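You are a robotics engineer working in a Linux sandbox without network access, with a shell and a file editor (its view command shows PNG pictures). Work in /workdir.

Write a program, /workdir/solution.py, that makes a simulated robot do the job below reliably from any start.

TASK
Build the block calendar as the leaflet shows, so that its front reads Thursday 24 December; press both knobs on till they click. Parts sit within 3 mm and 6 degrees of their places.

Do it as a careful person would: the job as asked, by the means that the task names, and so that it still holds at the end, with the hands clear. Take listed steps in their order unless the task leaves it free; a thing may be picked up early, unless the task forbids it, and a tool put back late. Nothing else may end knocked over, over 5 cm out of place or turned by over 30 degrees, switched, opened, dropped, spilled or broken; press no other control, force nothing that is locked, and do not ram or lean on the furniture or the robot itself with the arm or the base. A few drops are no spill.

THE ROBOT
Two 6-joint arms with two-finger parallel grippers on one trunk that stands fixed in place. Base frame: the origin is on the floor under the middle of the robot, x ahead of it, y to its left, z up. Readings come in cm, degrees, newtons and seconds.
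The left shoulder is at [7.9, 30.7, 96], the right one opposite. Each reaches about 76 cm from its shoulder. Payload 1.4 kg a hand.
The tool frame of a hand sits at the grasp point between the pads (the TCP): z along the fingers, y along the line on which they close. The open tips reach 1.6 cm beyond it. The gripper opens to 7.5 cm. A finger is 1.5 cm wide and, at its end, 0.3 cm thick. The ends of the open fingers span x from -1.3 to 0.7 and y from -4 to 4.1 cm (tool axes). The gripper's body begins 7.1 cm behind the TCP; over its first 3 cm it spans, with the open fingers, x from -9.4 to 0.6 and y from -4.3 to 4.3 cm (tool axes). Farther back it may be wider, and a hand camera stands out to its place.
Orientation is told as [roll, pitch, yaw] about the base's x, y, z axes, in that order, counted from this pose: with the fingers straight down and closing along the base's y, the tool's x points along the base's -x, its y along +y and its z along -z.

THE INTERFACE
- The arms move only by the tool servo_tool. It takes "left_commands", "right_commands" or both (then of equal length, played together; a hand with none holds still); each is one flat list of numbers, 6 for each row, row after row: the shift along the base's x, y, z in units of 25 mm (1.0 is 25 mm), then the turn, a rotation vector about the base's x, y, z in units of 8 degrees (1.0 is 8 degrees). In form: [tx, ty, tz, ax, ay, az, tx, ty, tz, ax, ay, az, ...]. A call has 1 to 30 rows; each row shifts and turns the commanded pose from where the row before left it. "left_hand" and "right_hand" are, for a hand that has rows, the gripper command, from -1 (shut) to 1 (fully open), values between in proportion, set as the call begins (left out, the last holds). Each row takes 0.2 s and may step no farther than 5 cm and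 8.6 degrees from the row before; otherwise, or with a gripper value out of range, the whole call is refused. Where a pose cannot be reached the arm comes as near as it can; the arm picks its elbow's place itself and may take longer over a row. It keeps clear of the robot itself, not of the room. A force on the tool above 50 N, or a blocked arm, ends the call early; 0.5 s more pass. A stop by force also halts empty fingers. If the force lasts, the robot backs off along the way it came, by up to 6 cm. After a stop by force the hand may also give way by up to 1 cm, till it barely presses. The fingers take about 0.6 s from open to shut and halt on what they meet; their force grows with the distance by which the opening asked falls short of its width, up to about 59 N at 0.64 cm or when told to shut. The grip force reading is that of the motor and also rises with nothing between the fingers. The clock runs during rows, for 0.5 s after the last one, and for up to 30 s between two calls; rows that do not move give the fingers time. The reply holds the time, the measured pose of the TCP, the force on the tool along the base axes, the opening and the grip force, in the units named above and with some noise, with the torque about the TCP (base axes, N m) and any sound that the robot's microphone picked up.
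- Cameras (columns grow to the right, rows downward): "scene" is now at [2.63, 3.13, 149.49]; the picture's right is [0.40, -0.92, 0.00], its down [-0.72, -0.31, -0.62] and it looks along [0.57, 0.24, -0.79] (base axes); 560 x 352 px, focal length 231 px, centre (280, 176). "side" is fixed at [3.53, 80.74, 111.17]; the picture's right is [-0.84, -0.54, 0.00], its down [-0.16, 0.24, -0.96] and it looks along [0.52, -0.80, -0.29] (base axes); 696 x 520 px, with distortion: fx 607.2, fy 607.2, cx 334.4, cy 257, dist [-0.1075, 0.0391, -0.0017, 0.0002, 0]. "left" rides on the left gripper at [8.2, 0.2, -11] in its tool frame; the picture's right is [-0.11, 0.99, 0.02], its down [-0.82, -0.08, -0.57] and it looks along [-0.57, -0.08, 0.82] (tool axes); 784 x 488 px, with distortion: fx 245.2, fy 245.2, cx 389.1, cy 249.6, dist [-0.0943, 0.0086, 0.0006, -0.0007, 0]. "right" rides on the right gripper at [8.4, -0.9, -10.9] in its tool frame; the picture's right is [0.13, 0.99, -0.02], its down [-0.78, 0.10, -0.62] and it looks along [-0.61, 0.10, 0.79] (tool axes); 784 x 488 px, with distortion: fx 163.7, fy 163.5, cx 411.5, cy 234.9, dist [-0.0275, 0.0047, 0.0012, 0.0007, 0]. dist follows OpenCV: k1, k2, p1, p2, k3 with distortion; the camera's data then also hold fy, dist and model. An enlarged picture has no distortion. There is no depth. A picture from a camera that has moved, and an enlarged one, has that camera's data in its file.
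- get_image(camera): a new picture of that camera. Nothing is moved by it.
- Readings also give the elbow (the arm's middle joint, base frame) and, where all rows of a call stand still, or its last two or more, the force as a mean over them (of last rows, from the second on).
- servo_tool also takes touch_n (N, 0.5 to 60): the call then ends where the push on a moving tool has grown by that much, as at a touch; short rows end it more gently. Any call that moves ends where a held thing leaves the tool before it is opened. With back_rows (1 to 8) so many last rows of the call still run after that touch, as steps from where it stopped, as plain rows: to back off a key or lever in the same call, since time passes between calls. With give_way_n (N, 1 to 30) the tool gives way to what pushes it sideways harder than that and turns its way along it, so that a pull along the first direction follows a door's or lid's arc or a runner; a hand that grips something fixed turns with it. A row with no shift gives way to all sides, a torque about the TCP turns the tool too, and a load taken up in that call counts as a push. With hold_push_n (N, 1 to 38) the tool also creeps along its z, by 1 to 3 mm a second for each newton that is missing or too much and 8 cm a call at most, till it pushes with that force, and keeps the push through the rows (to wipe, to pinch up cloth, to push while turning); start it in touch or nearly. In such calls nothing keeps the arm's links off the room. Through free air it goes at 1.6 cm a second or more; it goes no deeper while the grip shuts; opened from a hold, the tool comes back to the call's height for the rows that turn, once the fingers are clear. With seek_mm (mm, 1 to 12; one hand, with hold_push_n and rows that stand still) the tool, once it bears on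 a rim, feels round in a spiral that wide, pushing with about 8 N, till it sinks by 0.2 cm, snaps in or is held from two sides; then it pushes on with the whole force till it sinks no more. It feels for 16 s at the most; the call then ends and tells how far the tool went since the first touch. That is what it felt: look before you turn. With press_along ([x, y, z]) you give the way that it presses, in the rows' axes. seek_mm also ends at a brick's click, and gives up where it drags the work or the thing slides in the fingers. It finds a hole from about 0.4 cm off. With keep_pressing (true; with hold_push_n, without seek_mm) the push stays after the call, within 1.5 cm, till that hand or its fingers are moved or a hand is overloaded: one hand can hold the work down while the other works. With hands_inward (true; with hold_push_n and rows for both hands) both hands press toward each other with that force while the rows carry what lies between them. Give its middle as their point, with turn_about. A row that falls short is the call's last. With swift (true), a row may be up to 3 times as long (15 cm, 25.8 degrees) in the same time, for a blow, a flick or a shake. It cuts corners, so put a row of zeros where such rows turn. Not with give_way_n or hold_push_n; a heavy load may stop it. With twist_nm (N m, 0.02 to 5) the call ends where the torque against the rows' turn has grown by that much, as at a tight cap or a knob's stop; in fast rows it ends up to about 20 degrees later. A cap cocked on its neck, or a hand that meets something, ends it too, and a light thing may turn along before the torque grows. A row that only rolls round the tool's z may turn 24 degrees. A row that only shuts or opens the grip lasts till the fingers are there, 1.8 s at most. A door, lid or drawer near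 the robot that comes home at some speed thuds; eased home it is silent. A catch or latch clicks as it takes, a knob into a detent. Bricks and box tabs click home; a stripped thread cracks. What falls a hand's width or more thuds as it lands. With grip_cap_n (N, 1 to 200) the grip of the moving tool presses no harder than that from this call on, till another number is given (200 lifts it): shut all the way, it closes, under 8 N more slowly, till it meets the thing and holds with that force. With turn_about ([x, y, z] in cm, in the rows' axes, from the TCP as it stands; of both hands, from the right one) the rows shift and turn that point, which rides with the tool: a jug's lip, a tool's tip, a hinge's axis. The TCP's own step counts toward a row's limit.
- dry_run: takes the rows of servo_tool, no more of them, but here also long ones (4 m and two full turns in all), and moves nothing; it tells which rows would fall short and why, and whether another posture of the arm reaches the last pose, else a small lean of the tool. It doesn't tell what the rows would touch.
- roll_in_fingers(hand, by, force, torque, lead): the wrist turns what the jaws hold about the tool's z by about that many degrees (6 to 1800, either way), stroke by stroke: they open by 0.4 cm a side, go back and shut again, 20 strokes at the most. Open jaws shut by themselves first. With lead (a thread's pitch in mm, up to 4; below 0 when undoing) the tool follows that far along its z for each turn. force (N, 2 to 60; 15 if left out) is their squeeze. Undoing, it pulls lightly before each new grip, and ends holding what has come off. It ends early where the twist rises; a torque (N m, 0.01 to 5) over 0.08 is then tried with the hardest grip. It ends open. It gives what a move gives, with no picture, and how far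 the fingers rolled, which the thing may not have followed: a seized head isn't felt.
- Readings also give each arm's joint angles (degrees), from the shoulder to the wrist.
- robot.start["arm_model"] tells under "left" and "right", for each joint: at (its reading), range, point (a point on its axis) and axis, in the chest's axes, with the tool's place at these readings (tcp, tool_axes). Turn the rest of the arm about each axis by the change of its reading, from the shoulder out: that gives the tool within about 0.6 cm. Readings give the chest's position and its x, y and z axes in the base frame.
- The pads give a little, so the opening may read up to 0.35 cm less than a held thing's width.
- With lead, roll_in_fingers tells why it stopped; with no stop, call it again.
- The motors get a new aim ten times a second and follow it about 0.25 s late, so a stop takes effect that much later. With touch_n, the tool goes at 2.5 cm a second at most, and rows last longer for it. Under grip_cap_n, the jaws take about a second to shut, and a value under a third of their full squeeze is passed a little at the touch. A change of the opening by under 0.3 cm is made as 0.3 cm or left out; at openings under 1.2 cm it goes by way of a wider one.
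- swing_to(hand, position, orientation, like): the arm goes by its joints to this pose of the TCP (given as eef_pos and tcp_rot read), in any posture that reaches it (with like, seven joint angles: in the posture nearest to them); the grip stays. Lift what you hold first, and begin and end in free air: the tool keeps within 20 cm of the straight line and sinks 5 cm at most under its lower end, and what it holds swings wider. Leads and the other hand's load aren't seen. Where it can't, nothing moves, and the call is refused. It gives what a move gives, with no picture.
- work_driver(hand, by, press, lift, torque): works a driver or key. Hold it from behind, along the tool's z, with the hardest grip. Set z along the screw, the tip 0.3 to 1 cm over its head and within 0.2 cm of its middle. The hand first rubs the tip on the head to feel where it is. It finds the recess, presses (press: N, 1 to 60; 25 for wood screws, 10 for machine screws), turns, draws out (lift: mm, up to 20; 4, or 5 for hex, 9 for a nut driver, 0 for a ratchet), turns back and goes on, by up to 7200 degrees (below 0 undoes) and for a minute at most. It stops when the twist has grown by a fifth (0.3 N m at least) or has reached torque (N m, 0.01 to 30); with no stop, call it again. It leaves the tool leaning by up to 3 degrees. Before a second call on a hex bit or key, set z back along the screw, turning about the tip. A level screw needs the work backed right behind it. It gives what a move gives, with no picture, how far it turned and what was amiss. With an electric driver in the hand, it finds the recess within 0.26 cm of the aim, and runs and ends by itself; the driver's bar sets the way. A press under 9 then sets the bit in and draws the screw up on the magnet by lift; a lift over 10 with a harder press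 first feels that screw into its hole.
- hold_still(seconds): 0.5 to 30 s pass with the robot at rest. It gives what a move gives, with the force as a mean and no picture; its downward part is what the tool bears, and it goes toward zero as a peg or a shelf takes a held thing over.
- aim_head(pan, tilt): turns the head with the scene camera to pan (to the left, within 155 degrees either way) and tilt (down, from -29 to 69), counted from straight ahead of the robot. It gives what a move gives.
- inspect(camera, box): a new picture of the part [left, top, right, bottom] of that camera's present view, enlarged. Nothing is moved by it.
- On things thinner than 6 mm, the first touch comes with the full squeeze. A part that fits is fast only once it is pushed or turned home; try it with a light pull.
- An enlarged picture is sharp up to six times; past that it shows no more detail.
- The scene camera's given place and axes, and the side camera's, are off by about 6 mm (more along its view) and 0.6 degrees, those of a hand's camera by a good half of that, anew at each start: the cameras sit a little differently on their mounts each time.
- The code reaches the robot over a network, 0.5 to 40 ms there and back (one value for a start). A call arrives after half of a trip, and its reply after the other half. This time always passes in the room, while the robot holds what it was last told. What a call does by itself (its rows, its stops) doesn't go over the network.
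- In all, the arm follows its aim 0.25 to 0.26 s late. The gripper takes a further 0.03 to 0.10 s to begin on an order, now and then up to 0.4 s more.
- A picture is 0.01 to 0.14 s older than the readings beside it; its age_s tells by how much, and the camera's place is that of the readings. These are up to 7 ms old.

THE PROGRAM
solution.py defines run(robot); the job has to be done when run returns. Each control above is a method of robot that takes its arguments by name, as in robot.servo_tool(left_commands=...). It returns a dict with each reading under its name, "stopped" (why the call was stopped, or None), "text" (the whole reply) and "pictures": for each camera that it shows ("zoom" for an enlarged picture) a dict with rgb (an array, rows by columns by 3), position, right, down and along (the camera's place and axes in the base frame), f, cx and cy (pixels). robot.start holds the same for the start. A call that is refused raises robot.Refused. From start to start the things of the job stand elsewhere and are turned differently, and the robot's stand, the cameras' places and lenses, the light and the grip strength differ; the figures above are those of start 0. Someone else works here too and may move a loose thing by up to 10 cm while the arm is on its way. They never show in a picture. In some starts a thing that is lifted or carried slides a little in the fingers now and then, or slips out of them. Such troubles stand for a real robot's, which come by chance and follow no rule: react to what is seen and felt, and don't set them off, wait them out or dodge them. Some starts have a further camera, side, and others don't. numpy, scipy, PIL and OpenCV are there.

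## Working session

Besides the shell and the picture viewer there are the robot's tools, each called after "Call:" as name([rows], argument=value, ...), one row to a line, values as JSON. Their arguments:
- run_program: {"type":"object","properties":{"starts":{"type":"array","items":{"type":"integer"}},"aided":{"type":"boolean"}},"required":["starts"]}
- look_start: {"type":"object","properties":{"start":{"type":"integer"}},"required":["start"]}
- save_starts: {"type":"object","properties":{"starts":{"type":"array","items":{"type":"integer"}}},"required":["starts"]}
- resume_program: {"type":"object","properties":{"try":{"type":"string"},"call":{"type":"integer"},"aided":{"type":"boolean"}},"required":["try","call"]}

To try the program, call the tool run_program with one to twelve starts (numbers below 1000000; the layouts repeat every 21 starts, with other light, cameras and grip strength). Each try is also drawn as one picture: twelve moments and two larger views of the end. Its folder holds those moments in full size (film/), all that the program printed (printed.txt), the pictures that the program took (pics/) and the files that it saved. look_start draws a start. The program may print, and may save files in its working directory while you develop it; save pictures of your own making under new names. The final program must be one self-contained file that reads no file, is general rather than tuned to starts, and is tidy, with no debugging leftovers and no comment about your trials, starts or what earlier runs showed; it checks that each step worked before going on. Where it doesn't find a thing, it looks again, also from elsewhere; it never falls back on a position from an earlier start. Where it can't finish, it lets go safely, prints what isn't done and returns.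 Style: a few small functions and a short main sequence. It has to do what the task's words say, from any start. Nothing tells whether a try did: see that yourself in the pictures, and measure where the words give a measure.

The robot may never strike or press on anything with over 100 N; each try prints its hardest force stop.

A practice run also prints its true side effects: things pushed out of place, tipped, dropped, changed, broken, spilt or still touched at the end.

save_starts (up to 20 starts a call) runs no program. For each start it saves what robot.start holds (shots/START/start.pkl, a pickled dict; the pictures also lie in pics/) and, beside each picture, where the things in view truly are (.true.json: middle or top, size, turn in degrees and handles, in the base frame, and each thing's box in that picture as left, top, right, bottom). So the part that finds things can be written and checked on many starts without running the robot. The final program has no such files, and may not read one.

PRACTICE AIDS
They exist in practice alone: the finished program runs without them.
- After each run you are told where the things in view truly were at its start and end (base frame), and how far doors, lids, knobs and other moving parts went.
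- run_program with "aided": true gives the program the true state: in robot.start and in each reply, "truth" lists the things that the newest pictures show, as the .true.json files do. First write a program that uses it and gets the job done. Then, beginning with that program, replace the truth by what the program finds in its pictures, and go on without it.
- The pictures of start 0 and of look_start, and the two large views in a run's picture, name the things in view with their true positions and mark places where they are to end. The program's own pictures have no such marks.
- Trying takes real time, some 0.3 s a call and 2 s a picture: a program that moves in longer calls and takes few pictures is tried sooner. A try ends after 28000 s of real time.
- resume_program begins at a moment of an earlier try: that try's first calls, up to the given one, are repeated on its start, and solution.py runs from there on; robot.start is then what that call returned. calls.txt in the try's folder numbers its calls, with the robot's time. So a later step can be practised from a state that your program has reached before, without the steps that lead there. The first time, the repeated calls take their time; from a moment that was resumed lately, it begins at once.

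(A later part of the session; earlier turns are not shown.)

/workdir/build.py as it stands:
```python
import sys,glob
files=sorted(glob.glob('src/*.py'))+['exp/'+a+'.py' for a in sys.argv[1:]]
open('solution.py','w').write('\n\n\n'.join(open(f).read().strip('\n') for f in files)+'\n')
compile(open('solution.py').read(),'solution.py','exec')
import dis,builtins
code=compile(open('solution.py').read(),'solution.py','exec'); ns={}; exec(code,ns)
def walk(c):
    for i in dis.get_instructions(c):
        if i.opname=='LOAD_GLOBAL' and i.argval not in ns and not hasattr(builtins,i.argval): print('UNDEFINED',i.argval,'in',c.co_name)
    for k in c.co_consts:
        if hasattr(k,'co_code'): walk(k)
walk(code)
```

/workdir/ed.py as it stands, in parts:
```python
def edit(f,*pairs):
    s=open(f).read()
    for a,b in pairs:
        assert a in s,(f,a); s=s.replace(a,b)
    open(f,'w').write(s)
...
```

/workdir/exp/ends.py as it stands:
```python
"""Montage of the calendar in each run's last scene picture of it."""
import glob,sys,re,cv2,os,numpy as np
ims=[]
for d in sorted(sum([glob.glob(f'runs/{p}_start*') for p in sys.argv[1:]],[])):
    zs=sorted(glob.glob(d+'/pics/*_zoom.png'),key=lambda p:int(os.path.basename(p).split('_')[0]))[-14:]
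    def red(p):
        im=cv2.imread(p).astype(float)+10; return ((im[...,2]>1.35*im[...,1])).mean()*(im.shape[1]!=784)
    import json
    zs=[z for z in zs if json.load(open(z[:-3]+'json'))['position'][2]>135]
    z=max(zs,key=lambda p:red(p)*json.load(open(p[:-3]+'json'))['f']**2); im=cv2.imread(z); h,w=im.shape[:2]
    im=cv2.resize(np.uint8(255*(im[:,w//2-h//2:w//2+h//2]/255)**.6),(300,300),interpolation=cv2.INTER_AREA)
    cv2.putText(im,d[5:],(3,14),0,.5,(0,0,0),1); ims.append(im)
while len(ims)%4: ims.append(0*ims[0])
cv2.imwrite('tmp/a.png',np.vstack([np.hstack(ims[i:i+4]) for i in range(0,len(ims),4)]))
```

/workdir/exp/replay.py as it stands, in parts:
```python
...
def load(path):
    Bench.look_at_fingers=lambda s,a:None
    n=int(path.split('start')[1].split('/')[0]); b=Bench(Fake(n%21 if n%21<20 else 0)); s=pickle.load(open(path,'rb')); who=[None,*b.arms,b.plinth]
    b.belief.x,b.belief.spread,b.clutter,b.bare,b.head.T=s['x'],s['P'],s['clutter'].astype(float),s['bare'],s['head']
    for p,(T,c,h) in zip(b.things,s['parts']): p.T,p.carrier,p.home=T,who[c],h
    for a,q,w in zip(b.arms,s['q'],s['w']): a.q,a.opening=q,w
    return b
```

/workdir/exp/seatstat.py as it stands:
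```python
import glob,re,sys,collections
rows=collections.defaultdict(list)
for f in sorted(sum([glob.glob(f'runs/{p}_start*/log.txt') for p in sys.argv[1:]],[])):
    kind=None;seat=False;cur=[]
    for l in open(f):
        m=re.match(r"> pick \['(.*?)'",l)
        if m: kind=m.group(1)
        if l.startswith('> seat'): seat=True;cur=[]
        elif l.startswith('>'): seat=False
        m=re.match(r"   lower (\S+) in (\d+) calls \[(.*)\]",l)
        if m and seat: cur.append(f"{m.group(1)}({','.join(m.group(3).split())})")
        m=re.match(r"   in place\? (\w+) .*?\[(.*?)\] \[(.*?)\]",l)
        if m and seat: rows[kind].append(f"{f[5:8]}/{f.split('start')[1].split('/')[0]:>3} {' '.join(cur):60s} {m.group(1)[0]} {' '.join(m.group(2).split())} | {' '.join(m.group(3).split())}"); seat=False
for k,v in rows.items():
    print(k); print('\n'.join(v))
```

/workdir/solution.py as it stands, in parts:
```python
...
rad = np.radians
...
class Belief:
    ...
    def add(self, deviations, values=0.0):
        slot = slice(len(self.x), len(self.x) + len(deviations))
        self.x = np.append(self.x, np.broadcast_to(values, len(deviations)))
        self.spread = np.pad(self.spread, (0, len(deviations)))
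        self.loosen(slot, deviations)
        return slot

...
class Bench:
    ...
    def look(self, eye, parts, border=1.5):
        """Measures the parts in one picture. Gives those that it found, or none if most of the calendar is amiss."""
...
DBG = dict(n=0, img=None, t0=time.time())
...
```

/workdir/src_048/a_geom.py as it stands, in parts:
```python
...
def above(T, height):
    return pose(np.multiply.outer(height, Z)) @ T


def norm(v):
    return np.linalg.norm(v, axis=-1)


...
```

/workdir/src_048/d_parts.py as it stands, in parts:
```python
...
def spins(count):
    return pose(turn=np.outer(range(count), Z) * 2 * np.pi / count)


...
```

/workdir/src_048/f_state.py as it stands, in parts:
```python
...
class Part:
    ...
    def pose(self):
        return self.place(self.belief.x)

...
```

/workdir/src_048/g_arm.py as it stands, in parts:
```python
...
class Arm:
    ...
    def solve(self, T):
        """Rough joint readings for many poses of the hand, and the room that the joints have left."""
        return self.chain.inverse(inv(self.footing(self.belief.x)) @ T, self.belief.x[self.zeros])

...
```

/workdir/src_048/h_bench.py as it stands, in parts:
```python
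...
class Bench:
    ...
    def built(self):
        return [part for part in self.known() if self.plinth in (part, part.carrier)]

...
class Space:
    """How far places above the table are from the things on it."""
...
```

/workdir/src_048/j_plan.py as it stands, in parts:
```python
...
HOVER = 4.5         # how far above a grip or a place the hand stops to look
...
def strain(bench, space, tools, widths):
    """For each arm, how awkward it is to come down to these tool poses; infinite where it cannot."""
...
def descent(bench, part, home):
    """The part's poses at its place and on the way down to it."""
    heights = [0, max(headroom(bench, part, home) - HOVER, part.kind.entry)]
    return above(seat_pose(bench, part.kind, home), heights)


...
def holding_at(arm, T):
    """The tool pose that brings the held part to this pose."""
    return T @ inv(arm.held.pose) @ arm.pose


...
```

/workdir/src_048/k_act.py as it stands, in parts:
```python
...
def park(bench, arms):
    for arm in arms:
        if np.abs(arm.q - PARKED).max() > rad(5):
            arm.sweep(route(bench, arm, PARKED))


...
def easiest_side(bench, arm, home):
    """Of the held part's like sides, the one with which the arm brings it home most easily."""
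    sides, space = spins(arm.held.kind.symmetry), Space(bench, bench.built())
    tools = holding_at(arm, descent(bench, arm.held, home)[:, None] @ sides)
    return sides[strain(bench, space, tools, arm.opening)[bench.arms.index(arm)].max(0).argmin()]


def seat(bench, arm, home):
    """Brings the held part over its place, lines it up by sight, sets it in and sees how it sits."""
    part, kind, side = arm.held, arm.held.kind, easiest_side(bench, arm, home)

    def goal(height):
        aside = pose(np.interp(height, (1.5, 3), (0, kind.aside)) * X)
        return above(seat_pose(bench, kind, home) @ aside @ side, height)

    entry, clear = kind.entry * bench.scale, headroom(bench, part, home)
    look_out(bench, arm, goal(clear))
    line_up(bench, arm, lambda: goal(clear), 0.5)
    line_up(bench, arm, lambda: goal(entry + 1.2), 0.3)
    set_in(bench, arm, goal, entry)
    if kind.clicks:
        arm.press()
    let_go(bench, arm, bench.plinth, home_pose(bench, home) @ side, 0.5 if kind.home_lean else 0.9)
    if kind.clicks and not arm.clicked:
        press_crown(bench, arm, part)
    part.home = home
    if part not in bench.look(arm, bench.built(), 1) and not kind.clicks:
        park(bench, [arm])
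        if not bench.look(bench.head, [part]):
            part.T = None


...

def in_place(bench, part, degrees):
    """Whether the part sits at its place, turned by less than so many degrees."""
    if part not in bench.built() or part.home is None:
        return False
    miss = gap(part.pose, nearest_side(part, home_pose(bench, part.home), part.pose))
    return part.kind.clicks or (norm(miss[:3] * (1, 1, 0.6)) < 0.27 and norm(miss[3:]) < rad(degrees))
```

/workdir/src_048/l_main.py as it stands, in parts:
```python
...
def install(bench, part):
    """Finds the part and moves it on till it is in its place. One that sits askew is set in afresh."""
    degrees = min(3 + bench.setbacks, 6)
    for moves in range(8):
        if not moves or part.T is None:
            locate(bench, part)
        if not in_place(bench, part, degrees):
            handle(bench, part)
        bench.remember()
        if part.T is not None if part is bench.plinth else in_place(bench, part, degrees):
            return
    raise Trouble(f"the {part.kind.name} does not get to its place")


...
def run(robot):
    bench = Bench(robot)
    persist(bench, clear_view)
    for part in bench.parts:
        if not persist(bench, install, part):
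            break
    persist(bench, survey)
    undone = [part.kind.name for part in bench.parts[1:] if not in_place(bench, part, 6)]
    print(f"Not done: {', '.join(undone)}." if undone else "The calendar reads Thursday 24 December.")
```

Call:
run_program(starts=[63,72,73,74,75,76,77,78,79,80,81,82])

```text
start 63: the program ran to its end; ended at 938 s after 920 calls; force stops 0; side effects: none; picture: runs/048_start63/film.png
truly, at the start (base frame, cm): calendar plinth middle [59.7, 24.1, 74.9], turned 115.0 degrees; red number cube middle [47.6, 6.3, 75.7], turned -80.0 degrees; green number cube middle [35.1, 33.4, 75.7], turned -30.0 degrees; weekday bar middle [54.5, -1.2, 74.7], turned -104.0 degrees; month bar middle [38.5, 26.1, 74.7], turned -172.0 degrees; side post middle [47.2, 40.4, 77.4], turned 130.0 degrees; side post middle [48.3, 32.1, 77.4], turned -88.0 degrees; top rail middle [69.1, -11.6, 74.4], turned 179.0 degrees; red knob middle [39.1, 16.5, 74.5], turned 24.0 degrees; red knob middle [45.8, 11.9, 74.5], turned -38.0 degrees; post holder middle [50.8, 47.1, 74.7], turned -39.0 degrees; paperback middle [53.5, 59.5, 82.6], turned -92.0 degrees
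truly, at the end (base frame, cm): calendar plinth middle [35.8, -3.9, 74.9], turned -149.0 degrees; red number cube middle [38.2, -4.0, 77.8], turned -149.0 degrees; green number cube middle [34.8, -6.0, 77.8], turned -149.0 degrees; weekday bar middle [34.5, -1.8, 75.0], turned -149.0 degrees; month bar middle [36.5, -5.1, 82.2], turned -149.0 degrees; side post middle [32.2, -7.6, 78.5], turned 31.0 degrees; side post middle [40.7, -2.5, 78.5], turned -149.0 degrees; top rail middle [36.4, -5.1, 80.8], turned -149.0 degrees; red knob middle [40.7, -2.5, 82.2], turned 178.0 degrees; red knob middle [32.2, -7.6, 82.2], turned -58.0 degrees
1x the weekday bar does not lie as it did | 1x The calendar reads Thursday 24 December. | 1x real time 1123

start 72: the program ran to its end; ended at 772 s after 800 calls; force stops 0; side effects: none; picture: runs/048_start72/film.png
truly, at the start (base frame, cm): 
truly, at the end (base frame, cm): calendar plinth middle [31.9, -5.5, 76.1], turned -136.0 degrees; red number cube middle [34.7, -4.9, 79.5], turned -136.0 degrees; green number cube middle [31.4, -8.1, 79.5], turned -136.0 degrees; weekday bar middle [29.8, -3.4, 76.2], turned -136.0 degrees; month bar middle [33.0, -6.6, 84.5], turned -135.0 degrees; side post middle [28.8, -10.7, 80.3], turned 44.0 degrees; side post middle [37.1, -2.4, 80.3], turned -136.0 degrees; top rail middle [33.0, -6.6, 82.9], turned 45.0 degrees; red knob middle [37.1, -2.4, 84.6], turned -44.0 degrees; red knob middle [28.8, -10.7, 84.6], turned -125.0 degrees
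1x The calendar reads Thursday 24 December. | 1x real time 901

start 73: the program ran to its end; ended at 865 s after 914 calls; force stops 0; side effects: none; picture: runs/048_start73/film.png
truly, at the start (base frame, cm): calendar plinth middle [38.1, 9.1, 75.3], turned 136.0 degrees; red number cube middle [37.4, -15.6, 76.0], turned -39.0 degrees; green number cube middle [33.0, -8.8, 76.0], turned -175.0 degrees; weekday bar middle [39.4, 20.6, 75.0], turned -19.0 degrees; month bar middle [30.7, -27.5, 75.0], turned -100.0 degrees; side post middle [49.4, -1.8, 77.7], turned 165.0 degrees; side post middle [43.9, 25.9, 77.7], turned -88.0 degrees; top rail middle [49.3, -12.9, 74.8], turned -66.0 degrees; red knob middle [35.7, -33.1, 74.9], turned -63.0 degrees; red knob middle [31.3, -18.4, 74.9], turned 7.0 degrees; post holder middle [54.0, 15.3, 76.5], turned -88.0 degrees
truly, at the end (base frame, cm): calendar plinth middle [30.7, 6.6, 75.3], turned -45.0 degrees; red number cube middle [30.1, 8.9, 78.2], turned -45.0 degrees; green number cube middle [33.0, 6.0, 78.2], turned -45.0 degrees; weekday bar middle [28.8, 4.9, 75.4], turned -45.0 degrees; month bar middle [31.6, 7.5, 82.5], turned -46.0 degrees; side post middle [28.0, 11.1, 78.9], turned 135.0 degrees; side post middle [35.1, 4.0, 78.9], turned -45.0 degrees; top rail middle [31.6, 7.6, 81.2], turned 135.0 degrees; red knob middle [28.0, 11.1, 82.6], turned -175.0 degrees; red knob middle [35.1, 4.0, 82.6], turned -168.0 degrees
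1x the post does not lie as it did | 1x the left arm does not reach | 1x The calendar reads Thursday 24 December. | 1x real time 1042

start 74: the program ran to its end; ended at 790 s after 814 calls; force stops 0; side effects: none; picture: runs/048_start74/film.png
truly, at the start (base frame, cm): 
truly, at the end (base frame, cm): calendar plinth middle [31.7, -4.4, 75.2], turned -134.0 degrees; red number cube middle [34.1, -3.9, 78.1], turned -134.0 degrees; green number cube middle [31.2, -6.9, 78.1], turned -134.0 degrees; weekday bar middle [29.9, -2.6, 75.3], turned -134.0 degrees; month bar middle [32.8, -5.5, 82.6], turned -134.0 degrees; side post middle [36.3, -1.7, 78.8], turned -134.0 degrees; side post middle [29.1, -9.1, 78.8], turned -134.0 degrees; top rail middle [32.7, -5.4, 81.2], turned 46.0 degrees; red knob middle [36.3, -1.7, 82.7], turned 51.0 degrees; red knob middle [29.1, -9.1, 82.7], turned -120.0 degrees
1x the green cube does not lie as it did | 1x The calendar reads Thursday 24 December. | 1x real time 905

start 75: the program ran to its end; ended at 1009 s after 1003 calls; force stops 0; side effects: none; picture: runs/048_start75/film.png
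truly, at the start (base frame, cm): calendar plinth middle [51.1, -2.6, 75.6], turned 133.0 degrees; red number cube middle [52.8, 8.9, 76.4], turned -84.0 degrees; green number cube middle [42.8, -21.5, 76.4], turned -1.0 degrees; weekday bar middle [49.5, -26.8, 75.3], turned 102.0 degrees; month bar middle [55.0, 24.1, 75.3], turned -97.0 degrees; side post middle [67.1, 24.2, 78.2], turned -92.0 degrees; side post middle [42.9, 15.0, 78.2], turned 129.0 degrees; top rail middle [60.7, -34.4, 75.1], turned 34.0 degrees; red knob middle [46.6, -37.7, 75.2], turned 5.0 degrees; red knob middle [66.3, -3.4, 75.2], turned -29.0 degrees; paperback middle [46.7, 44.6, 83.3], turned 166.0 degrees; spray bottle middle [67.2, 43.8, 87.8], turned 76.0 degrees
truly, at the end (base frame, cm): calendar plinth middle [35.0, -5.9, 75.6], turned -135.0 degrees; red number cube middle [37.5, -5.3, 78.7], turned -135.0 degrees; green number cube middle [34.6, -8.3, 78.7], turned -135.0 degrees; weekday bar middle [33.2, -4.0, 75.7], turned -135.0 degrees; month bar middle [36.0, -6.8, 83.3], turned -135.0 degrees; side post middle [39.7, -3.1, 79.4], turned -135.0 degrees; side post middle [32.3, -10.6, 79.4], turned -135.0 degrees; top rail middle [36.0, -6.9, 81.9], turned 45.0 degrees; red knob middle [32.3, -10.6, 83.4], turned 55.0 degrees; red knob middle [39.7, -3.1, 83.4], turned 143.0 degrees
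1x stopped in row 6 (left hand): the held thing left the tool; the comman | 1x stopped in row 8 (left hand): the held thing left the tool; the comman | 1x The calendar reads Thursday 24 December. | 1x real time 1206

start 76: the program ran to its end; ended at 938 s after 943 calls; force stops 0; side effects: none; picture: runs/048_start76/film.png
truly, at the start (base frame, cm): 
truly, at the end (base frame, cm): calendar plinth middle [30.9, 8.8, 74.5], turned -29.0 degrees; red number cube middle [29.7, 11.1, 77.8], turned -28.0 degrees; green number cube middle [33.6, 9.0, 77.8], turned -29.0 degrees; weekday bar middle [29.5, 6.3, 74.6], turned -29.0 degrees; month bar middle [31.7, 10.0, 82.7], turned -29.0 degrees; side post middle [36.6, 7.3, 78.6], turned -28.0 degrees; side post middle [26.7, 12.8, 78.6], turned 151.0 degrees; top rail middle [31.6, 10.1, 81.2], turned -29.0 degrees; red knob middle [26.7, 12.8, 82.8], turned -52.0 degrees; red knob middle [36.6, 7.3, 82.8], turned 146.0 degrees
1x the red cube does not lie as it did | 1x stopped in row 5 (left hand): the held thing left the tool; the comman | 1x The calendar reads Thursday 24 December. | 1x real time 1150

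start 77: the program ran to its end; ended at 835 s after 876 calls; force stops 0; side effects: none; picture: runs/048_start77/film.png
truly, at the start (base frame, cm): calendar plinth middle [49.6, 16.4, 76.1], turned -116.0 degrees; red number cube middle [48.1, 44.3, 76.9], turned -79.0 degrees; green number cube middle [47.4, 3.8, 76.9], turned -5.0 degrees; weekday bar middle [35.9, 19.4, 75.8], turned -130.0 degrees; month bar middle [42.6, -6.4, 75.8], turned -105.0 degrees; side post middle [42.8, 35.0, 78.7], turned 109.0 degrees; side post middle [59.1, 0.1, 78.7], turned -111.0 degrees; top rail middle [57.4, -11.5, 75.5], turned -35.0 degrees; red knob middle [30.7, -9.4, 75.6], turned -50.0 degrees; red knob middle [36.9, -24.4, 75.6], turned -156.0 degrees; post holder middle [54.4, 35.0, 77.4], turned -135.0 degrees; leaflet middle [76.5, 13.3, 87.2], turned -91.0 degrees
truly, at the end (base frame, cm): calendar plinth middle [31.2, 5.4, 76.1], turned -45.0 degrees; red number cube middle [30.7, 7.9, 79.1], turned -44.0 degrees; green number cube middle [33.7, 4.9, 79.1], turned -45.0 degrees; weekday bar middle [29.4, 3.5, 76.2], turned -45.0 degrees; month bar middle [32.3, 6.4, 83.8], turned -45.0 degrees; side post middle [28.4, 10.1, 79.9], turned 135.0 degrees; side post middle [36.0, 2.6, 79.9], turned 135.0 degrees; top rail middle [32.2, 6.4, 82.3], turned 135.0 degrees; red knob middle [36.0, 2.6, 83.8], turned -139.0 degrees; red knob middle [28.4, 10.1, 83.8], turned -27.0 degrees
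1x stopped in row 7 (left hand): the held thing left the tool; the comman | 1x the red cube does not lie as it did | 1x The calendar reads Thursday 24 December. | 1x real time 986

start 78: the program ran to its end; ended at 946 s after 987 calls; force stops 0; side effects: none; picture: runs/048_start78/film.png
truly, at the start (base frame, cm): calendar plinth middle [49.7, 11.2, 74.7], turned -159.0 degrees; red number cube middle [35.4, 3.0, 75.5], turned -37.0 degrees; green number cube middle [23.6, 22.7, 75.5], turned 64.0 degrees; weekday bar middle [36.2, -7.3, 74.4], turned -93.0 degrees; month bar middle [31.5, 27.5, 74.4], turned 68.0 degrees; side post middle [41.3, 52.1, 77.4], turned 13.0 degrees; side post middle [38.9, 39.3, 77.4], turned -50.0 degrees; top rail middle [60.4, -3.2, 74.1], turned -41.0 degrees; red knob middle [51.4, -19.2, 74.2], turned -19.0 degrees; red knob middle [40.1, 22.7, 74.2], turned 8.0 degrees; paperback middle [52.5, -38.8, 82.3], turned -134.0 degrees; post holder middle [48.6, 41.5, 74.4], turned -121.0 degrees; leaflet middle [74.1, 16.7, 86.2], turned -71.0 degrees
truly, at the end (base frame, cm): calendar plinth middle [25.9, 0.3, 74.7], turned 90.0 degrees; red number cube middle [24.6, -2.0, 77.8], turned 90.0 degrees; green number cube middle [24.6, 2.5, 77.8], turned 90.0 degrees; weekday bar middle [28.7, 0.3, 74.8], turned 90.0 degrees; month bar middle [24.5, 0.3, 82.6], turned 91.0 degrees; side post middle [24.6, -5.2, 78.6], turned -90.0 degrees; side post middle [24.5, 5.7, 78.6], turned -90.0 degrees; top rail middle [24.5, 0.2, 81.1], turned -90.0 degrees; red knob middle [24.6, -5.2, 82.6], turned -143.0 degrees; red knob middle [24.5, 5.7, 82.6], turned -104.0 degrees
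1x stopped in row 5 (left hand): the held thing left the tool; the comman | 1x the red cube does not lie as it did | 1x The calendar reads Thursday 24 December. | 1x real time 1131

start 79: the program ran to its end; ended at 1196 s after 1120 calls; force stops 0; side effects: none; picture: runs/048_start79/film.png
truly, at the start (base frame, cm): calendar plinth middle [45.1, -8.0, 75.2], turned -109.0 degrees; red number cube middle [50.0, 4.8, 76.0], turned -107.0 degrees; green number cube middle [49.0, -23.6, 76.0], turned -11.0 degrees; weekday bar middle [48.9, -41.2, 74.9], turned -64.0 degrees; month bar middle [48.6, 15.7, 74.9], turned 47.0 degrees; side post middle [61.7, 21.3, 77.9], turned 62.0 degrees; side post middle [69.1, -13.3, 77.9], turned -128.0 degrees; top rail middle [60.5, -23.4, 74.6], turned -99.0 degrees; red knob middle [67.0, 0.6, 74.7], turned -131.0 degrees; red knob middle [58.7, -34.7, 74.7], turned 25.0 degrees; paperback middle [53.0, 37.5, 82.8], turned -31.0 degrees; post holder middle [59.7, 6.0, 74.9], turned -65.0 degrees
truly, at the end (base frame, cm): calendar plinth middle [34.2, -3.4, 75.2], turned -134.0 degrees; red number cube middle [36.8, -2.7, 78.4], turned -134.0 degrees; green number cube middle [33.7, -6.0, 78.4], turned -134.0 degrees; weekday bar middle [32.3, -1.4, 75.3], turned -134.0 degrees; month bar middle [35.2, -4.5, 83.2], turned -134.0 degrees; side post middle [39.1, -0.4, 79.2], turned 46.0 degrees; side post middle [31.4, -8.4, 79.2], turned -134.0 degrees; top rail middle [35.4, -4.4, 81.7], turned 46.0 degrees; red knob middle [31.4, -8.4, 83.3], turned 89.0 degrees; red knob middle [39.1, -0.4, 83.3], turned 149.0 degrees
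1x stopped in row 7 (left hand): the held thing left the tool; the comman | 1x the knob does not lie as it did | 1x The calendar reads Thursday 24 December. | 1x real time 1423

start 80: the program ran to its end; ended at 944 s after 911 calls; force stops 0; side effects: none; picture: runs/048_start80/film.png
truly, at the start (base frame, cm): calendar plinth middle [37.8, 7.1, 74.8], turned -146.0 degrees; red number cube middle [27.8, 24.5, 75.6], turned -39.0 degrees; green number cube middle [63.3, -3.1, 75.6], turned -118.0 degrees; weekday bar middle [38.4, -20.7, 74.5], turned -105.0 degrees; month bar middle [51.2, 46.5, 74.5], turned -168.0 degrees; side post middle [41.1, 25.9, 77.5], turned 126.0 degrees; side post middle [48.5, 13.8, 77.5], turned -152.0 degrees; top rail middle [62.2, -21.5, 74.2], turned 133.0 degrees; red knob middle [51.7, 2.9, 74.3], turned 55.0 degrees; red knob middle [60.5, 2.7, 74.3], turned 83.0 degrees; spray bottle middle [32.3, 54.3, 87.0], turned 164.0 degrees; post holder middle [62.8, 26.5, 74.5], turned -106.0 degrees; paperback middle [46.7, -41.6, 82.4], turned 99.0 degrees
truly, at the end (base frame, cm): calendar plinth middle [32.6, 6.7, 74.8], turned -45.0 degrees; red number cube middle [32.0, 9.3, 77.9], turned -45.0 degrees; green number cube middle [35.2, 6.2, 77.9], turned -45.0 degrees; weekday bar middle [30.6, 4.8, 74.9], turned -45.0 degrees; month bar middle [33.7, 7.9, 82.7], turned -45.0 degrees; side post middle [37.5, 3.8, 78.7], turned 135.0 degrees; side post middle [29.7, 11.6, 78.7], turned 135.0 degrees; top rail middle [33.7, 7.7, 81.2], turned -45.0 degrees; red knob middle [29.7, 11.6, 82.8], turned 164.0 degrees; red knob middle [37.5, 3.8, 82.8], turned 151.0 degrees; spray bottle middle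 [32.3, 54.3, 87.0], turned 164.0 degrees
1x the knob does not lie as it did | 1x The calendar reads Thursday 24 December. | 1x real time 1081

start 81: the program ran to its end; ended at 876 s after 917 calls; force stops 0; side effects: none; picture: runs/048_start81/film.png
truly, at the start (base frame, cm): calendar plinth middle [47.1, 7.9, 75.0], turned -106.0 degrees; red number cube middle [51.3, 44.0, 75.8], turned -122.0 degrees; green number cube middle [49.5, -8.2, 75.8], turned -157.0 degrees; weekday bar middle [43.2, -18.9, 74.7], turned 109.0 degrees; month bar middle [43.5, 29.2, 74.7], turned 94.0 degrees; side post middle [35.5, 28.1, 77.6], turned -19.0 degrees; side post middle [44.8, 21.9, 77.6], turned -97.0 degrees; top rail middle [58.3, -19.1, 74.4], turned 99.0 degrees; red knob middle [49.8, 23.3, 74.6], turned 148.0 degrees; red knob middle [34.2, 7.8, 74.6], turned -73.0 degrees; post holder middle [55.9, 29.6, 74.7], turned -114.0 degrees; paperback middle [61.9, 55.9, 82.6], turned 148.0 degrees
truly, at the end (base frame, cm): calendar plinth middle [31.2, -6.0, 75.0], turned -135.0 degrees; red number cube middle [33.6, -5.4, 78.0], turned -135.0 degrees; green number cube middle [30.8, -8.4, 78.0], turned -135.0 degrees; weekday bar middle [29.3, -4.1, 75.1], turned -135.0 degrees; month bar middle [32.0, -7.2, 82.5], turned -135.0 degrees; side post middle [28.4, -10.6, 78.7], turned 45.0 degrees; side post middle [35.8, -3.2, 78.7], turned -135.0 degrees; top rail middle [32.2, -7.0, 81.1], turned -135.0 degrees; red knob middle [28.4, -10.6, 82.6], turned 45.0 degrees; red knob middle [35.8, -3.2, 82.6], turned -119.0 degrees
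2x the red cube does not lie as it did | 1x Not done: month bar. | 1x real time 1051

start 82: the program ran to its end; ended at 893 s after 850 calls; force stops 0; side effects: none; picture: runs/048_start82/film.png
truly, at the start (base frame, cm): calendar plinth middle [62.1, 2.9, 74.6], turned -167.0 degrees; red number cube middle [51.9, -14.2, 75.4], turned -84.0 degrees; green number cube middle [47.9, 1.7, 75.4], turned 39.0 degrees; weekday bar middle [41.4, -0.6, 74.4], turned -90.0 degrees; month bar middle [61.9, -32.3, 74.4], turned -72.0 degrees; side post middle [54.4, 17.6, 77.1], turned -28.0 degrees; side post middle [43.1, 35.1, 77.1], turned 84.0 degrees; top rail middle [68.0, -11.3, 74.1], turned -72.0 degrees; red knob middle [35.1, -19.1, 74.2], turned -155.0 degrees; red knob middle [42.6, -13.9, 74.2], turned -91.0 degrees; spray bottle middle [42.2, -38.4, 86.9], turned 178.0 degrees; post holder middle [59.1, 25.9, 74.4], turned -47.0 degrees
truly, at the end (base frame, cm): calendar plinth middle [33.1, 7.6, 74.6], turned -44.0 degrees; red number cube middle [32.6, 10.0, 77.5], turned -44.0 degrees; green number cube middle [35.4, 7.2, 77.5], turned -45.0 degrees; weekday bar middle [31.4, 5.8, 74.7], turned -44.0 degrees; month bar middle [34.1, 8.6, 81.9], turned -44.0 degrees; side post middle [30.4, 12.1, 78.2], turned -44.0 degrees; side post middle [37.6, 5.0, 78.2], turned -44.0 degrees; top rail middle [34.0, 8.6, 80.5], turned -44.0 degrees; red knob middle [30.4, 12.1, 82.0], turned -43.0 degrees; red knob middle [37.6, 5.0, 82.0], turned -56.0 degrees; spray bottle middle [42.2, -38.4, 86.9], turned 178.0 degrees
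1x The calendar reads Thursday 24 December. | 1x real time 1026
```

```bash
cd /workdir && python3 build.py; tail -48 runs/048_start81/log.txt | cut -c1-130; grep -B9 "does not reach" runs/048_start73/log.txt | cut -c1-200; rm -f tmp/*.png; python3 exp/ends.py 048; python3 exp/seatstat.py 048 | awk 'NF<4 || gsub(/\(/,"(")>1'
```

```text
      v890 r rail        True m0.84 sh0.51 chi2 [-0.04 -0.04  0.02] [-0.3  2.   1.9]
      v890 r month bar   True m0.92 sh0.64 chi0 [ 0.01 -0.02  0.12] [-0.4 -0.1  0. ]
      v890 r weekday bar True m0.97 sh0.35 chi0 [ 0.02 -0.   -0.  ] [ 0.3 -0.1 -0. ]
      v890 r post        True m0.98 sh0.20 chi0 [ 0.02 -0.   -0.05] [-0.2  0.2 -0.1]
      v890 r knob        True m0.92 sh0.83 chi0 [-0.    0.05 -0.11] [ 0.8 -0.3 -0.2]
    offset 0.15 [ 0.08 -0.11  0.07]
      v893 r plinth      True m0.95 sh0.32 chi0 [-0.03  0.04  0.05] [ 0.  0. -0.]
      v893 r rail        True m0.85 sh0.51 chi1 [-0.02 -0.03  0.03] [-0.1  1.8  1.6]
      v893 r month bar   True m0.92 sh0.64 chi0 [ 0.01 -0.02  0.12] [-0.4 -0.1 -0. ]
      v893 r weekday bar True m0.95 sh0.35 chi0 [ 0.02 -0.   -0.  ] [ 0.2 -0.1 -0.1]
      v893 r post        True m0.96 sh0.20 chi0 [ 0.01 -0.   -0.06] [-0.3  0.3 -0.1]
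      v893 r knob        True m0.92 sh0.83 chi0 [-0.    0.06 -0.11] [ 0.9 -0.3 -0.2]
    offset 0.12 [ 0.11 -0.04 -0.01]
   lower -0.27 in 5 calls [-0.18 -0.05]
    offset 0.21 [0.19 0.06 0.2 ]
   in hand [0.21 0.08 2.29] low 7.6
      v902 r plinth      True m0.93 sh0.39 chi0 [-0.04  0.01  0.  ] [-0. -0.  0.]
      v902 r rail        True m0.78 sh0.73 chi0 [ 0.    0.01 -0.08] [0.5 0.8 0.7]
      v902 r weekday bar True m0.93 sh0.48 chi0 [ 0.01 -0.    0.  ] [ 0.1 -0.3 -0.2]
      v902 r month bar   True m0.90 sh0.60 chi0 [ 0.02 -0.14 -0.05] [-0.1 -0.2  0.1]
      v902 r post        True m0.95 sh0.17 chi0 [ 0.    0.   -0.04] [0.1 0.3 0. ]
      v902 r knob        True m0.90 sh0.60 chi0 [0.03 0.03 0.01] [ 0.2 -0.5 -0.4]
      v902 r knob        True m0.93 sh0.90 chi0 [-0.01  0.05 -0.09] [ 1.2 -0.4 -0.2]
   in place? True month bar [ 0.12 -0.04 -0.07] [ 0.   0.1 -0.1]
> free_hands [] call 902 t=1037
> survey [] call 904 t=1039
      v906 s plinth      True m0.94 sh0.60 chi0 [-0.02 -0.01 -0.  ] [0.  0.  0.1]
      v906 s rail        True m0.93 sh0.73 chi0 [0.03 0.03 0.05] [ 0.3 -1.1  0.2]
      v906 s weekday bar True m0.95 sh0.70 chi0 [-0.02 -0.02  0.  ] [ 0.6  0.1 -0.1]
      v906 s month bar   True m0.95 sh0.70 chi2 [ 0.18 -0.06 -0.15] [ 1.   0.1 -0.3]
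      v906 s post        True m0.87 sh0.29 chi0 [-0.02 -0.   -0.  ] [ 0.   0.  -0.4]
      v906 s post        True m0.96 sh0.33 chi0 [ 0.02  0.02 -0.01] [ 0.3  0.4 -0.2]
      v906 s red cube    True m0.91 sh0.47 chi1 [-0.04  0.1  -0.02] [-1.6  0.1  0.3]
      v906 s green cube  True m0.89 sh0.49 chi1 [-0.05  0.09 -0.03] [-1.  -0.3  0.5]
      v906 s knob        True m0.84 sh0.45 chi0 [ 0.01 -0.07 -0.01] [-0.1 -0.1  0. ]
      v906 s knob        True m0.96 sh0.48 chi0 [ 0.05 -0.07  0.  ] [ 0. -0.  0.]
      v907 s post holder True m0.95 sh1.00 chi0 [-0.    0.    0.02] [ 0.  -0.2 -0.1]
   in place? True post [-0.01 -0.05 -0.01] [ 0.2  0.2 -0.1]
   in place? True post [-0.01 -0.04  0.02] [ 0.1  0.1 -0.2]
   in place? True red cube [-0.02 -0.05  0.02] [ 0.  -0.1  0. ]
   in place? True green cube [-0.09 -0.02  0.02] [-0.8 -0.4 -0.1]
   in place? True weekday bar [-0.01 -0.02  0.  ] [0.6 0.2 0.1]
   in place? True rail [0.03 0.01 0.11] [ 1.6 -0.3 -0.1]
   in place? True knob [-0.03 -0.03  0.03] [ 1.1 -0.1 -0.1]
   in place? True knob [ 0.05 -0.06  0.15] [ 0.5 -0.4  0.1]
   in place? False month bar [0.27 0.01 0.15] [ 0.1 -0.7 -0. ]
Not done: month bar.
real time 1051
    recognise s post 6 [50.59 -1.61 77.34] up [-0. -0.  1.]
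> plan_part ['post'] 0.5s at [50.59 -1.61 77.34] up [-0. -0.  1.] left q [36. 61. 57. 41. 98. 20.] tilt 23.0 home
> pick ['post'] call 136 t=115
      v140 l rail        False m0.79 sh1.00 chi7 [-1.41 -0.17 -1.27] [-2.  -0.7  3. ]
      v141 l post        True m0.90 sh1.00 chi7 [-1.4   0.21 -1.11] [-2.3 -0.7  3.2]
      v143 l post        True m0.95 sh1.00 chi5 [-0.06  0.35 -0.03] [-0.4  0.   0.4]
      v146 l post        True m0.93 sh1.00 chi1 [-0.09 -0.09 -0.11] [0.1 0.  0.2]
      v152 l post        True m0.93 sh0.86 chi0 [-0.   -0.02 -0.02] [-0.3 -0.1 -0.1]
> seat ['left'] call 152 t=129
Setback: the left arm does not reach
post
048/ 73 1.32(0.24,-0.05) 0.01(-0.01,-0.03)                           T -0.02 -0.02 0.08 | -0. -0.2 -0.
048/ 75 1.32(0.04,-0.21) 1.29(0.08,-0.11) -0.09(-0.02,0.01)          T 0.02 -0.03 0.04 | 0.2 0.3 -0.1
048/ 76 1.42(0.12,-0.15) -0.04(-0.05,-0.08)                          T -0.03 -0.05 0.08 | 0. -0.3 -0.
048/ 80 1.44(0.23,-0.29) 0.05(-0.,-0.)                               T -0.04 -0.04 0.1 | 0. -0.1 -0.
048/ 81 1.24(0.09,0.03) -0.00(0.,0.04)                               T 0.05 -0.04 0.06 | 0. 0.4 -0.2
red cube
048/ 73 0.23(-0.17,0.04) 0.23(-0.11,0.17) 0.00(-0.04,-0.07)          T -0.03 -0.03 0.05 | 0.1 0.1 0.
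048/ 75 0.25(0.19,-0.12) -0.09(-0.09,0.1)                            T -0.05 -0.13 0.07 | 0.1 1.1 -0.1
048/ 78 0.34(0.07,-0.08) 0.30(-0.04,-0.08) 0.07(0.01,0.11)           T -0.08 -0.03 -0.05 | -1.3 -1.1 -0.2
green cube
048/ 63 0.20(-0.13,0.02) 0.23(-0.07,-0.15) 0.11(-0.,0.06)            T -0.04 -0. 0.01 | 0.1 0.5 0.1
048/ 72 0.26(0.14,0.06) -0.05(0.08,0.12)                             T -0.08 0.01 0.08 | -0.2 0.1 0.2
weekday bar
048/ 74 0.18(0.02,0.) -0.10(-0.03,-0.02)                             T -0. -0.02 -0.01 | -0. 0.6 0.1
048/ 77 0.33(0.1,0.03) 0.31(0.13,-0.17) 0.07(-0.02,0.)               T -0.04 -0.06 0.14 | 0.5 0.3 0.
048/ 78 0.01(-0.07,0.23) -0.02(-0.05,0.04)                           T -0.01 -0.02 -0.02 | 0.1 0.5 0.2
048/ 80 0.30(0.1,0.03) -0.01(0.02,0.13)                              T 0.03 -0.05 0.14 | 0.3 -0.6 -0.1
rail
048/ 73 0.10(-0.05,0.09) 0.02(0.05,0.04)                             T -0.09 0.02 0.19 | 0.5 1.2 0.1
knob
048/ 63 0.15(-0.05,-0.1) -0.02(-0.04,-0.07)                          T 0.01 -0.08 0.08 | 0. 0.2 -0.
048/ 63 0.13(-0.05,-0.01) 0.04(-0.05,0.06)                           T -0. -0.06 0.08 | 0.3 0.6 -0.1
month bar
048/ 72 0.13(0.15,0.11) 0.05(-0.16,0.01)                             T -0.02 -0.08 0.11 | -1.3 -0.5 0.2
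048/ 76 0.18(0.05,0.12) -0.04(0.02,-0.16)                            T 0.03 -0.06 0.05 | 0.5 0.3 -0.2
048/ 78 0.09(0.09,-0.03) -0.01(-0.07,0.)                             T -0.06 -0. -0.19 | 0.2 1.6 0.6
```

View /workdir/tmp/a.png

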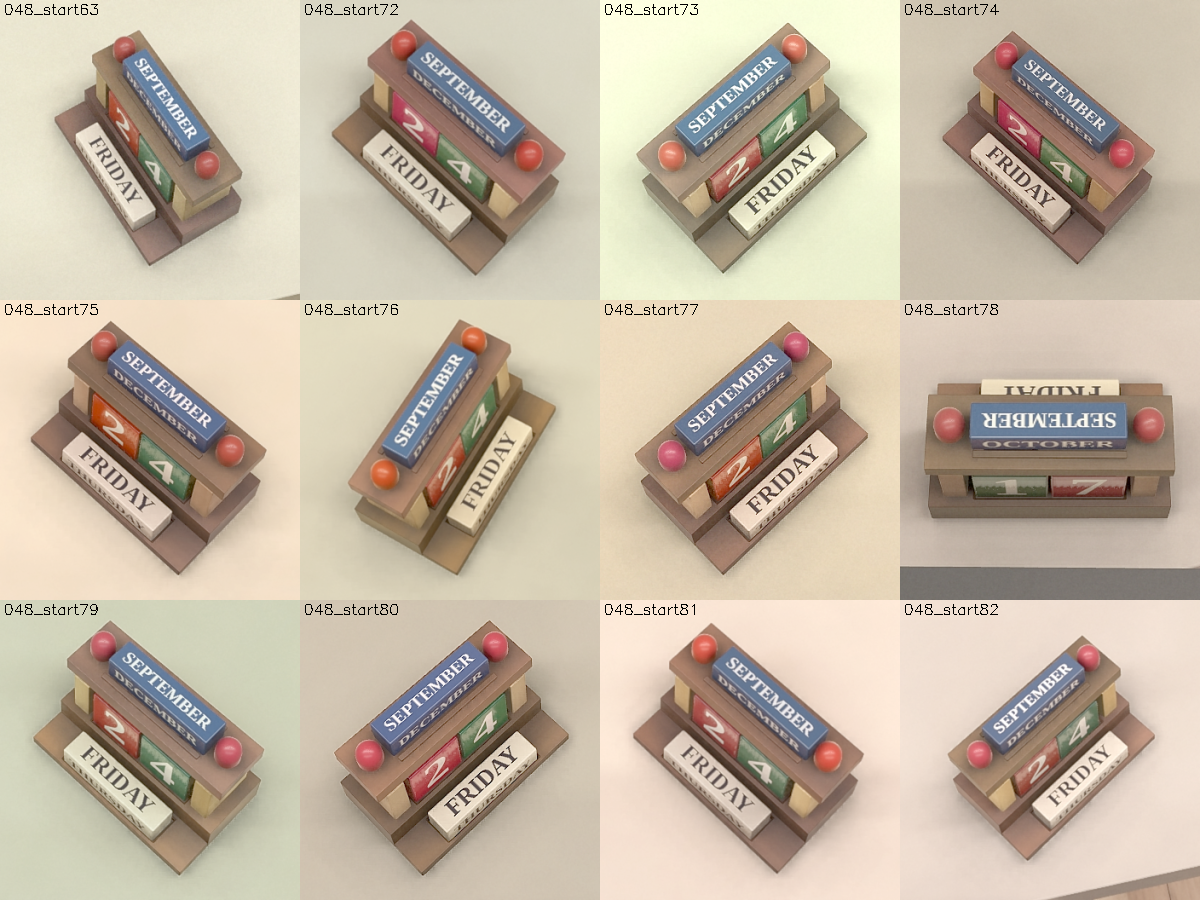

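```bash
cd /workdir && cat > exp/endstat.py <<'EOF'
import glob,re,sys,collections,numpy as np
rows=collections.defaultdict(list)
for f in sorted(sum([glob.glob(f'runs/{p}_start*/log.txt') for p in sys.argv[1:]],[])):
    L=re.findall(r"in place\? (\w+) (.*?) \[(.*?)\] \[(.*?)\]",open(f).read()); first={}
    for ok,k,a,b in L[:-9]: first[k]=np.array(a.split(),float)
    for ok,k,a,b in L[-9:]: rows[k].append((f[5:8]+'/'+f.split('start')[1].split('/')[0],np.array(a.split(),float),first.get(k)))
for k,v in rows.items():
    m=np.array([x[1] for x in v]); n=np.linalg.norm(m[:,:2],axis=1)
    print(k,'mean',m.mean(0).round(2),'sd',m.std(0).round(2),'change',(m-[x[2] for x in v]).std(0).round(2),'>.15',(n>.15).sum(),'of',len(n))
    print('    ',*[f"{v[i][0]} {v[i][1]} (was {v[i][2][:2]})" for i in np.argsort(-n)[:5]],sep='\n    ')
EOF
python3 exp/endstat.py 039 043 047 048 | grep -v "^ *$"; ls runs/048_start81/film | head -20; ls runs/047_start20/pics | tail -4
```

```text
post mean [ 0.   -0.05  0.02] sd [0.01 0.01 0.02] change [0.03 0.03 0.03] >.15 0 of 88
    048/74 [ 0.01 -0.08  0.02] (was [ 0.02 -0.04])
    043/48 [-0.02 -0.07  0.  ] (was [-0.   -0.01])
    043/50 [ 0.02 -0.07  0.03] (was [ 0.01 -0.06])
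    047/47 [ 0.   -0.07  0.04] (was [0.01 0.01])
    043/58 [ 0.   -0.07  0.03] (was [ 0.06 -0.03])
red cube mean [ 0.   -0.03  0.03] sd [0.06 0.05 0.04] change [0.06 0.04 0.06] >.15 1 of 44
    039/42 [ 0.16 -0.02  0.06] (was [ 0.26 -0.02])
    043/51 [-0.12  0.08 -0.03] (was [-0.07  0.02])
    043/60 [ 0.1  -0.09  0.09] (was [ 0.24 -0.02])
    039/22 [ 0.03 -0.13  0.03] (was [ 0.14 -0.03])
    039/43 [-0.05 -0.12 -0.02] (was [0.04 0.  ])
green cube mean [-0.02 -0.03  0.01] sd [0.08 0.05 0.07] change [0.08 0.06 0.09] >.15 4 of 44
    043/51 [-0.23  0.09 -0.11] (was [-0.09 -0.01])
    047/47 [ 0.15 -0.07 -0.06] (was [ 0.07 -0.09])
    039/47 [ 0.16  0.03 -0.05] (was [ 0.08 -0.01])
    048/82 [-0.13 -0.09  0.01] (was [-0.13 -0.07])
    039/46 [-0.09 -0.11  0.08] (was [-0.12 -0.03])
weekday bar mean [ 0.   -0.01 -0.02] sd [0.05 0.02 0.03] change [0.06 0.02 0.09] >.15 0 of 44
    039/42 [-0.09  0.01 -0.1 ] (was [-0.04 -0.03])
    048/72 [ 0.09 -0.01  0.01] (was [ 0.12 -0.04])
    048/82 [ 0.09 -0.01 -0.03] (was [ 0.01 -0.03])
    039/47 [ 0.09 -0.   -0.09] (was [ 0.04 -0.05])
    043/60 [-0.08 -0.02 -0.02] (was [-0.07 -0.05])
rail mean [-0.01  0.    0.04] sd [0.05 0.03 0.04] change [0.05 0.03 0.08] >.15 1 of 44
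    039/44 [-0.19  0.02  0.14] (was [-0.02  0.04])
    043/50 [ 0.09 -0.01  0.01] (was [0.11 0.04])
    048/79 [-0.08  0.04  0.01] (was [-0.06  0.03])
    039/46 [-0.08  0.02  0.04] (was [-0.04 -0.  ])
    039/43 [0.07 0.04 0.08] (was [0.04 0.05])
knob mean [ 0.01 -0.04  0.06] sd [0.03 0.02 0.05] change [0.04 0.04 0.06] >.15 0 of 88
    043/53 [ 0.08 -0.09  0.15] (was [-0.03 -0.05])
    039/42 [ 0.09 -0.06  0.11] (was [-0.01 -0.09])
    043/60 [ 0.05 -0.09  0.08] (was [-0.03 -0.08])
    043/50 [ 0.02 -0.1   0.04] (was [ 0.03 -0.03])
    048/63 [ 0.08 -0.06  0.18] (was [-0.   -0.06])
month bar mean [0.   0.02 0.08] sd [0.08 0.06 0.08] change [0.04 0.02 0.08] >.15 6 of 44
    048/81 [0.27 0.01 0.15] (was [ 0.12 -0.04])
    043/48 [-0.07  0.19  0.11] (was [-0.03  0.13])
    047/66 [-0.18 -0.05 -0.03] (was [-0.17 -0.05])
    048/80 [-0.02  0.18  0.16] (was [-0.01  0.12])
    039/43 [ 0.16  0.05 -0.01] (was [0.17 0.06])
00_0s.png
01_37s.png
02_58s.png
03_98s.png
04_141s.png
05_208s.png
06_268s.png
07_377s.png
08_533s.png
09_698s.png
10_774s.png
11_876s.png
993_zoom.json
993_zoom.png
996_zoom.json
996_zoom.png
```

```bash
cd /workdir && ls runs/048_start73/*.pkl; awk '$1>146 && $1<160' runs/048_start73/moves.txt | tr -s ' '; grep -A8 "does not reach" runs/048_start73/log.txt | cut -c1-150; cat > /tmp/t.py <<'EOF'
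exec(open('/workdir/exp/replay.py').read())
f=sorted(glob.glob('runs/048_start73/state*.pkl'),key=lambda s:int(s.split('state')[1][:-4]))[-1]
b=load(f); arm=b.arms[0]; part=arm.held=[p for p in b.parts if p.carrier is arm][0]
taken=[o.home for o in b.built()]; home=next(h for h in part.kind.homes if h not in taken)
tools=holding_at(arm, descent(b,part,home)[:,None]@spins(2))
print(f,b.plinth.pose[:3,3],home); print(strain(b,Space(b,b.built()),tools,arm.opening)[0])
for h in (0,HOVER): q,r=arm.solve(above(tools,h)); print(np.degrees(q).round().reshape(-1,6),np.degrees(r))
print(np.degrees(arm.chain.limits).T, np.degrees(arm.q))
EOF
python3 /tmp/t.py
```

```text
runs/048_start73/state102.pkl
runs/048_start73/state152.pkl
147 l 1 p [49.92 -1.98 79.21] F [-4. 5.2 0.9] lead [ 0.3 0.5 0.2 0.1 0.4 -0.2] w 5.49
148 l 1 p [49.91 -1.89 78.97] F [ 2.3 -1.8 1. ] lead [ 0.1 0.1 0.1 0.2 0.2 -0.1] w 5.49
149 l 1 p [49.77 -1.84 78.92] F [-1.5 0.7 0.3] lead [ 0.1 0.4 -0.3 0.3 0.3 -0. ] w 5.49
150 l 9 p [49.78 -1.79 78.92] F [-1.2 1.5 -0.1] lead [-0. 0.1 -0.1 0.1 -0.3 0. ] w 3.84
151 l 8 p [49.58 -1.52 82.6 ] F [-2.7 2.8 -2.8] lead [ 0.1 -1.5 -0.8 0.5 -0. 0.1] w 3.84
154 l 7 p [48.67 -2.29 83.42] F [ 4. -3.2 -0.2] lead [-0. -0. -0. -0. -0.2 -0. ] w 3.84
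155 l 5 p [48.8 -2.31 88.06] F [ 0.9 -0.2 -2.1] lead [ 0.1 -0.6 -0.6 0.8 -0.1 0. ] w 3.84
156 l 7 p [44.65 9.33 83.88] F [ 2.5 -2.5 0.2] lead [-0.2 -0.7 0.3 -0.8 -0.7 -0.2] w 3.84
159 l 4 p [44.79 8.96 80.07] F [ 4. -1.7 0.5] lead [ 0.2 1.4 0.3 -0.4 0.8 -0.2] w 3.84
Setback: the left arm does not reach
> free_hands [] call 152 t=130
> put_down ['left'] call 155 t=134
      v157 l rail        True m0.89 sh1.00 chi2 [-1.54  0.18  2.2 ] [-0.6 -0.8  2.7]
      v157 l post holder True m0.94 sh0.93 chi1 [0.76 0.37 0.13] [-1.1 -0.2  1.5]
      v157 l red cube    True m0.96 sh0.93 chi0 [-0.78 -0.11  0.1 ] [-0.2  0.8 -0.2]
      v158 l post        True m0.92 sh0.86 chi0 [-0.    0.   -0.01] [-0.1  0.   0. ]
   lower -0.05 in 6 calls [ 0.23 -0.05]
   in hand [0.35 0.   1.51] low -0.0
runs/048_start73/state152.pkl [31.19  6.4  74.94] (-5.43, 1.41, 3.86)
[[inf inf]
 [inf inf]]
[[ 44.  27. 114.  60.  93. 176.]
 [ 43.   8. 141.   7.  91.  -5.]
 [ 44.  25. 113.  63.  93. 176.]
 [ 43.   6. 139.  11.  91.  -5.]] [[-57.94  34.24]
 [-57.95  35.54]]
[[ 44.  22. 110.  69.  93. 176.]
 [ 43.   1. 136.  20.  91.  -5.]
 [ 44.  20. 108.  72.  93. 176.]
 [ 43.  -1. 134.  23.  91.  -5.]] [[-57.99  39.05]
 [-58.    40.9 ]]
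[[-148.  -88.    2.  -88.    2. -118.]
 [ 173.  118.  175.   88.  178.  118.]] [ 38.99  54.84  58.01  45.52 100.77  18.93]
```

```bash
cd /workdir && cat > /tmp/e5.py <<'EOF'
from ed import *
edit('src/k_act.py',
("""    return sides[strain(bench, space, tools, arm.opening)[bench.arms.index(arm)].max(0).argmin()]
""","""    costs, room = strain(bench, space, tools, arm.opening)[bench.arms.index(arm)], arm.solve(tools)[1]
    return sides[np.minimum(costs, 20 - room).max(0).argmin()]
"""),
("""    if part not in bench.look(arm, bench.built(), 1) and not kind.clicks:
        park(bench, [arm])
        if not bench.look(bench.head, [part]):
            part.T = None
""","""    seen = bench.look(arm, bench.built(), 1)
    park(bench, [arm])
    if part not in seen + bench.look(bench.head, bench.built()) and not kind.clicks:
        part.T = None
"""),
('''def in_place(bench, part, degrees):
    """Whether the part sits at its place, turned by less than so many degrees."""
''','''def in_place(bench, part, margin):
    """Whether the part sits within 3 mm and 6 degrees of its place, with none (0) to all (1) of a margin to spare."""
'''),
("""    return part.kind.clicks or (norm(miss[:3] * (1, 1, 0.6)) < 0.27 and norm(miss[3:]) < rad(degrees))
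""","""    near = norm(miss[:3] * (1, 1, 0.5)) < 0.3 - 0.08 * margin and norm(miss[3:]) < rad(6 - 3 * margin)
    return near or part.kind.clicks
"""))
edit('src/l_main.py',
("degrees = min(3 + bench.setbacks, 6)","margin = max(1 - bench.setbacks / 4, 0)"),
("if not in_place(bench, part, degrees):","if not in_place(bench, part, margin):"),
("else in_place(bench, part, degrees):","else in_place(bench, part, margin):"),
("in_place(bench, part, 6)]","in_place(bench, part, 0)]"))
EOF
python3 - <<'EOF'
import sys; sys.path.insert(0,'/workdir')
exec(open('/tmp/e5.py').read())
EOF
cat > exp/redo.py <<'EOF'
_ip=in_place
def in_place(bench,part,m):
    r=_ip(bench,part,m); done=DBG.setdefault('redone',set())
    if r and m and part.kind.name not in done and not part.kind.clicks:
        done.add(part.kind.name); print('   FORCED REDO',part.kind.name); return False
    return r
EOF
python3 build.py dev redo; awk 'length>120' src/*.py
```

```text
(no output)
```

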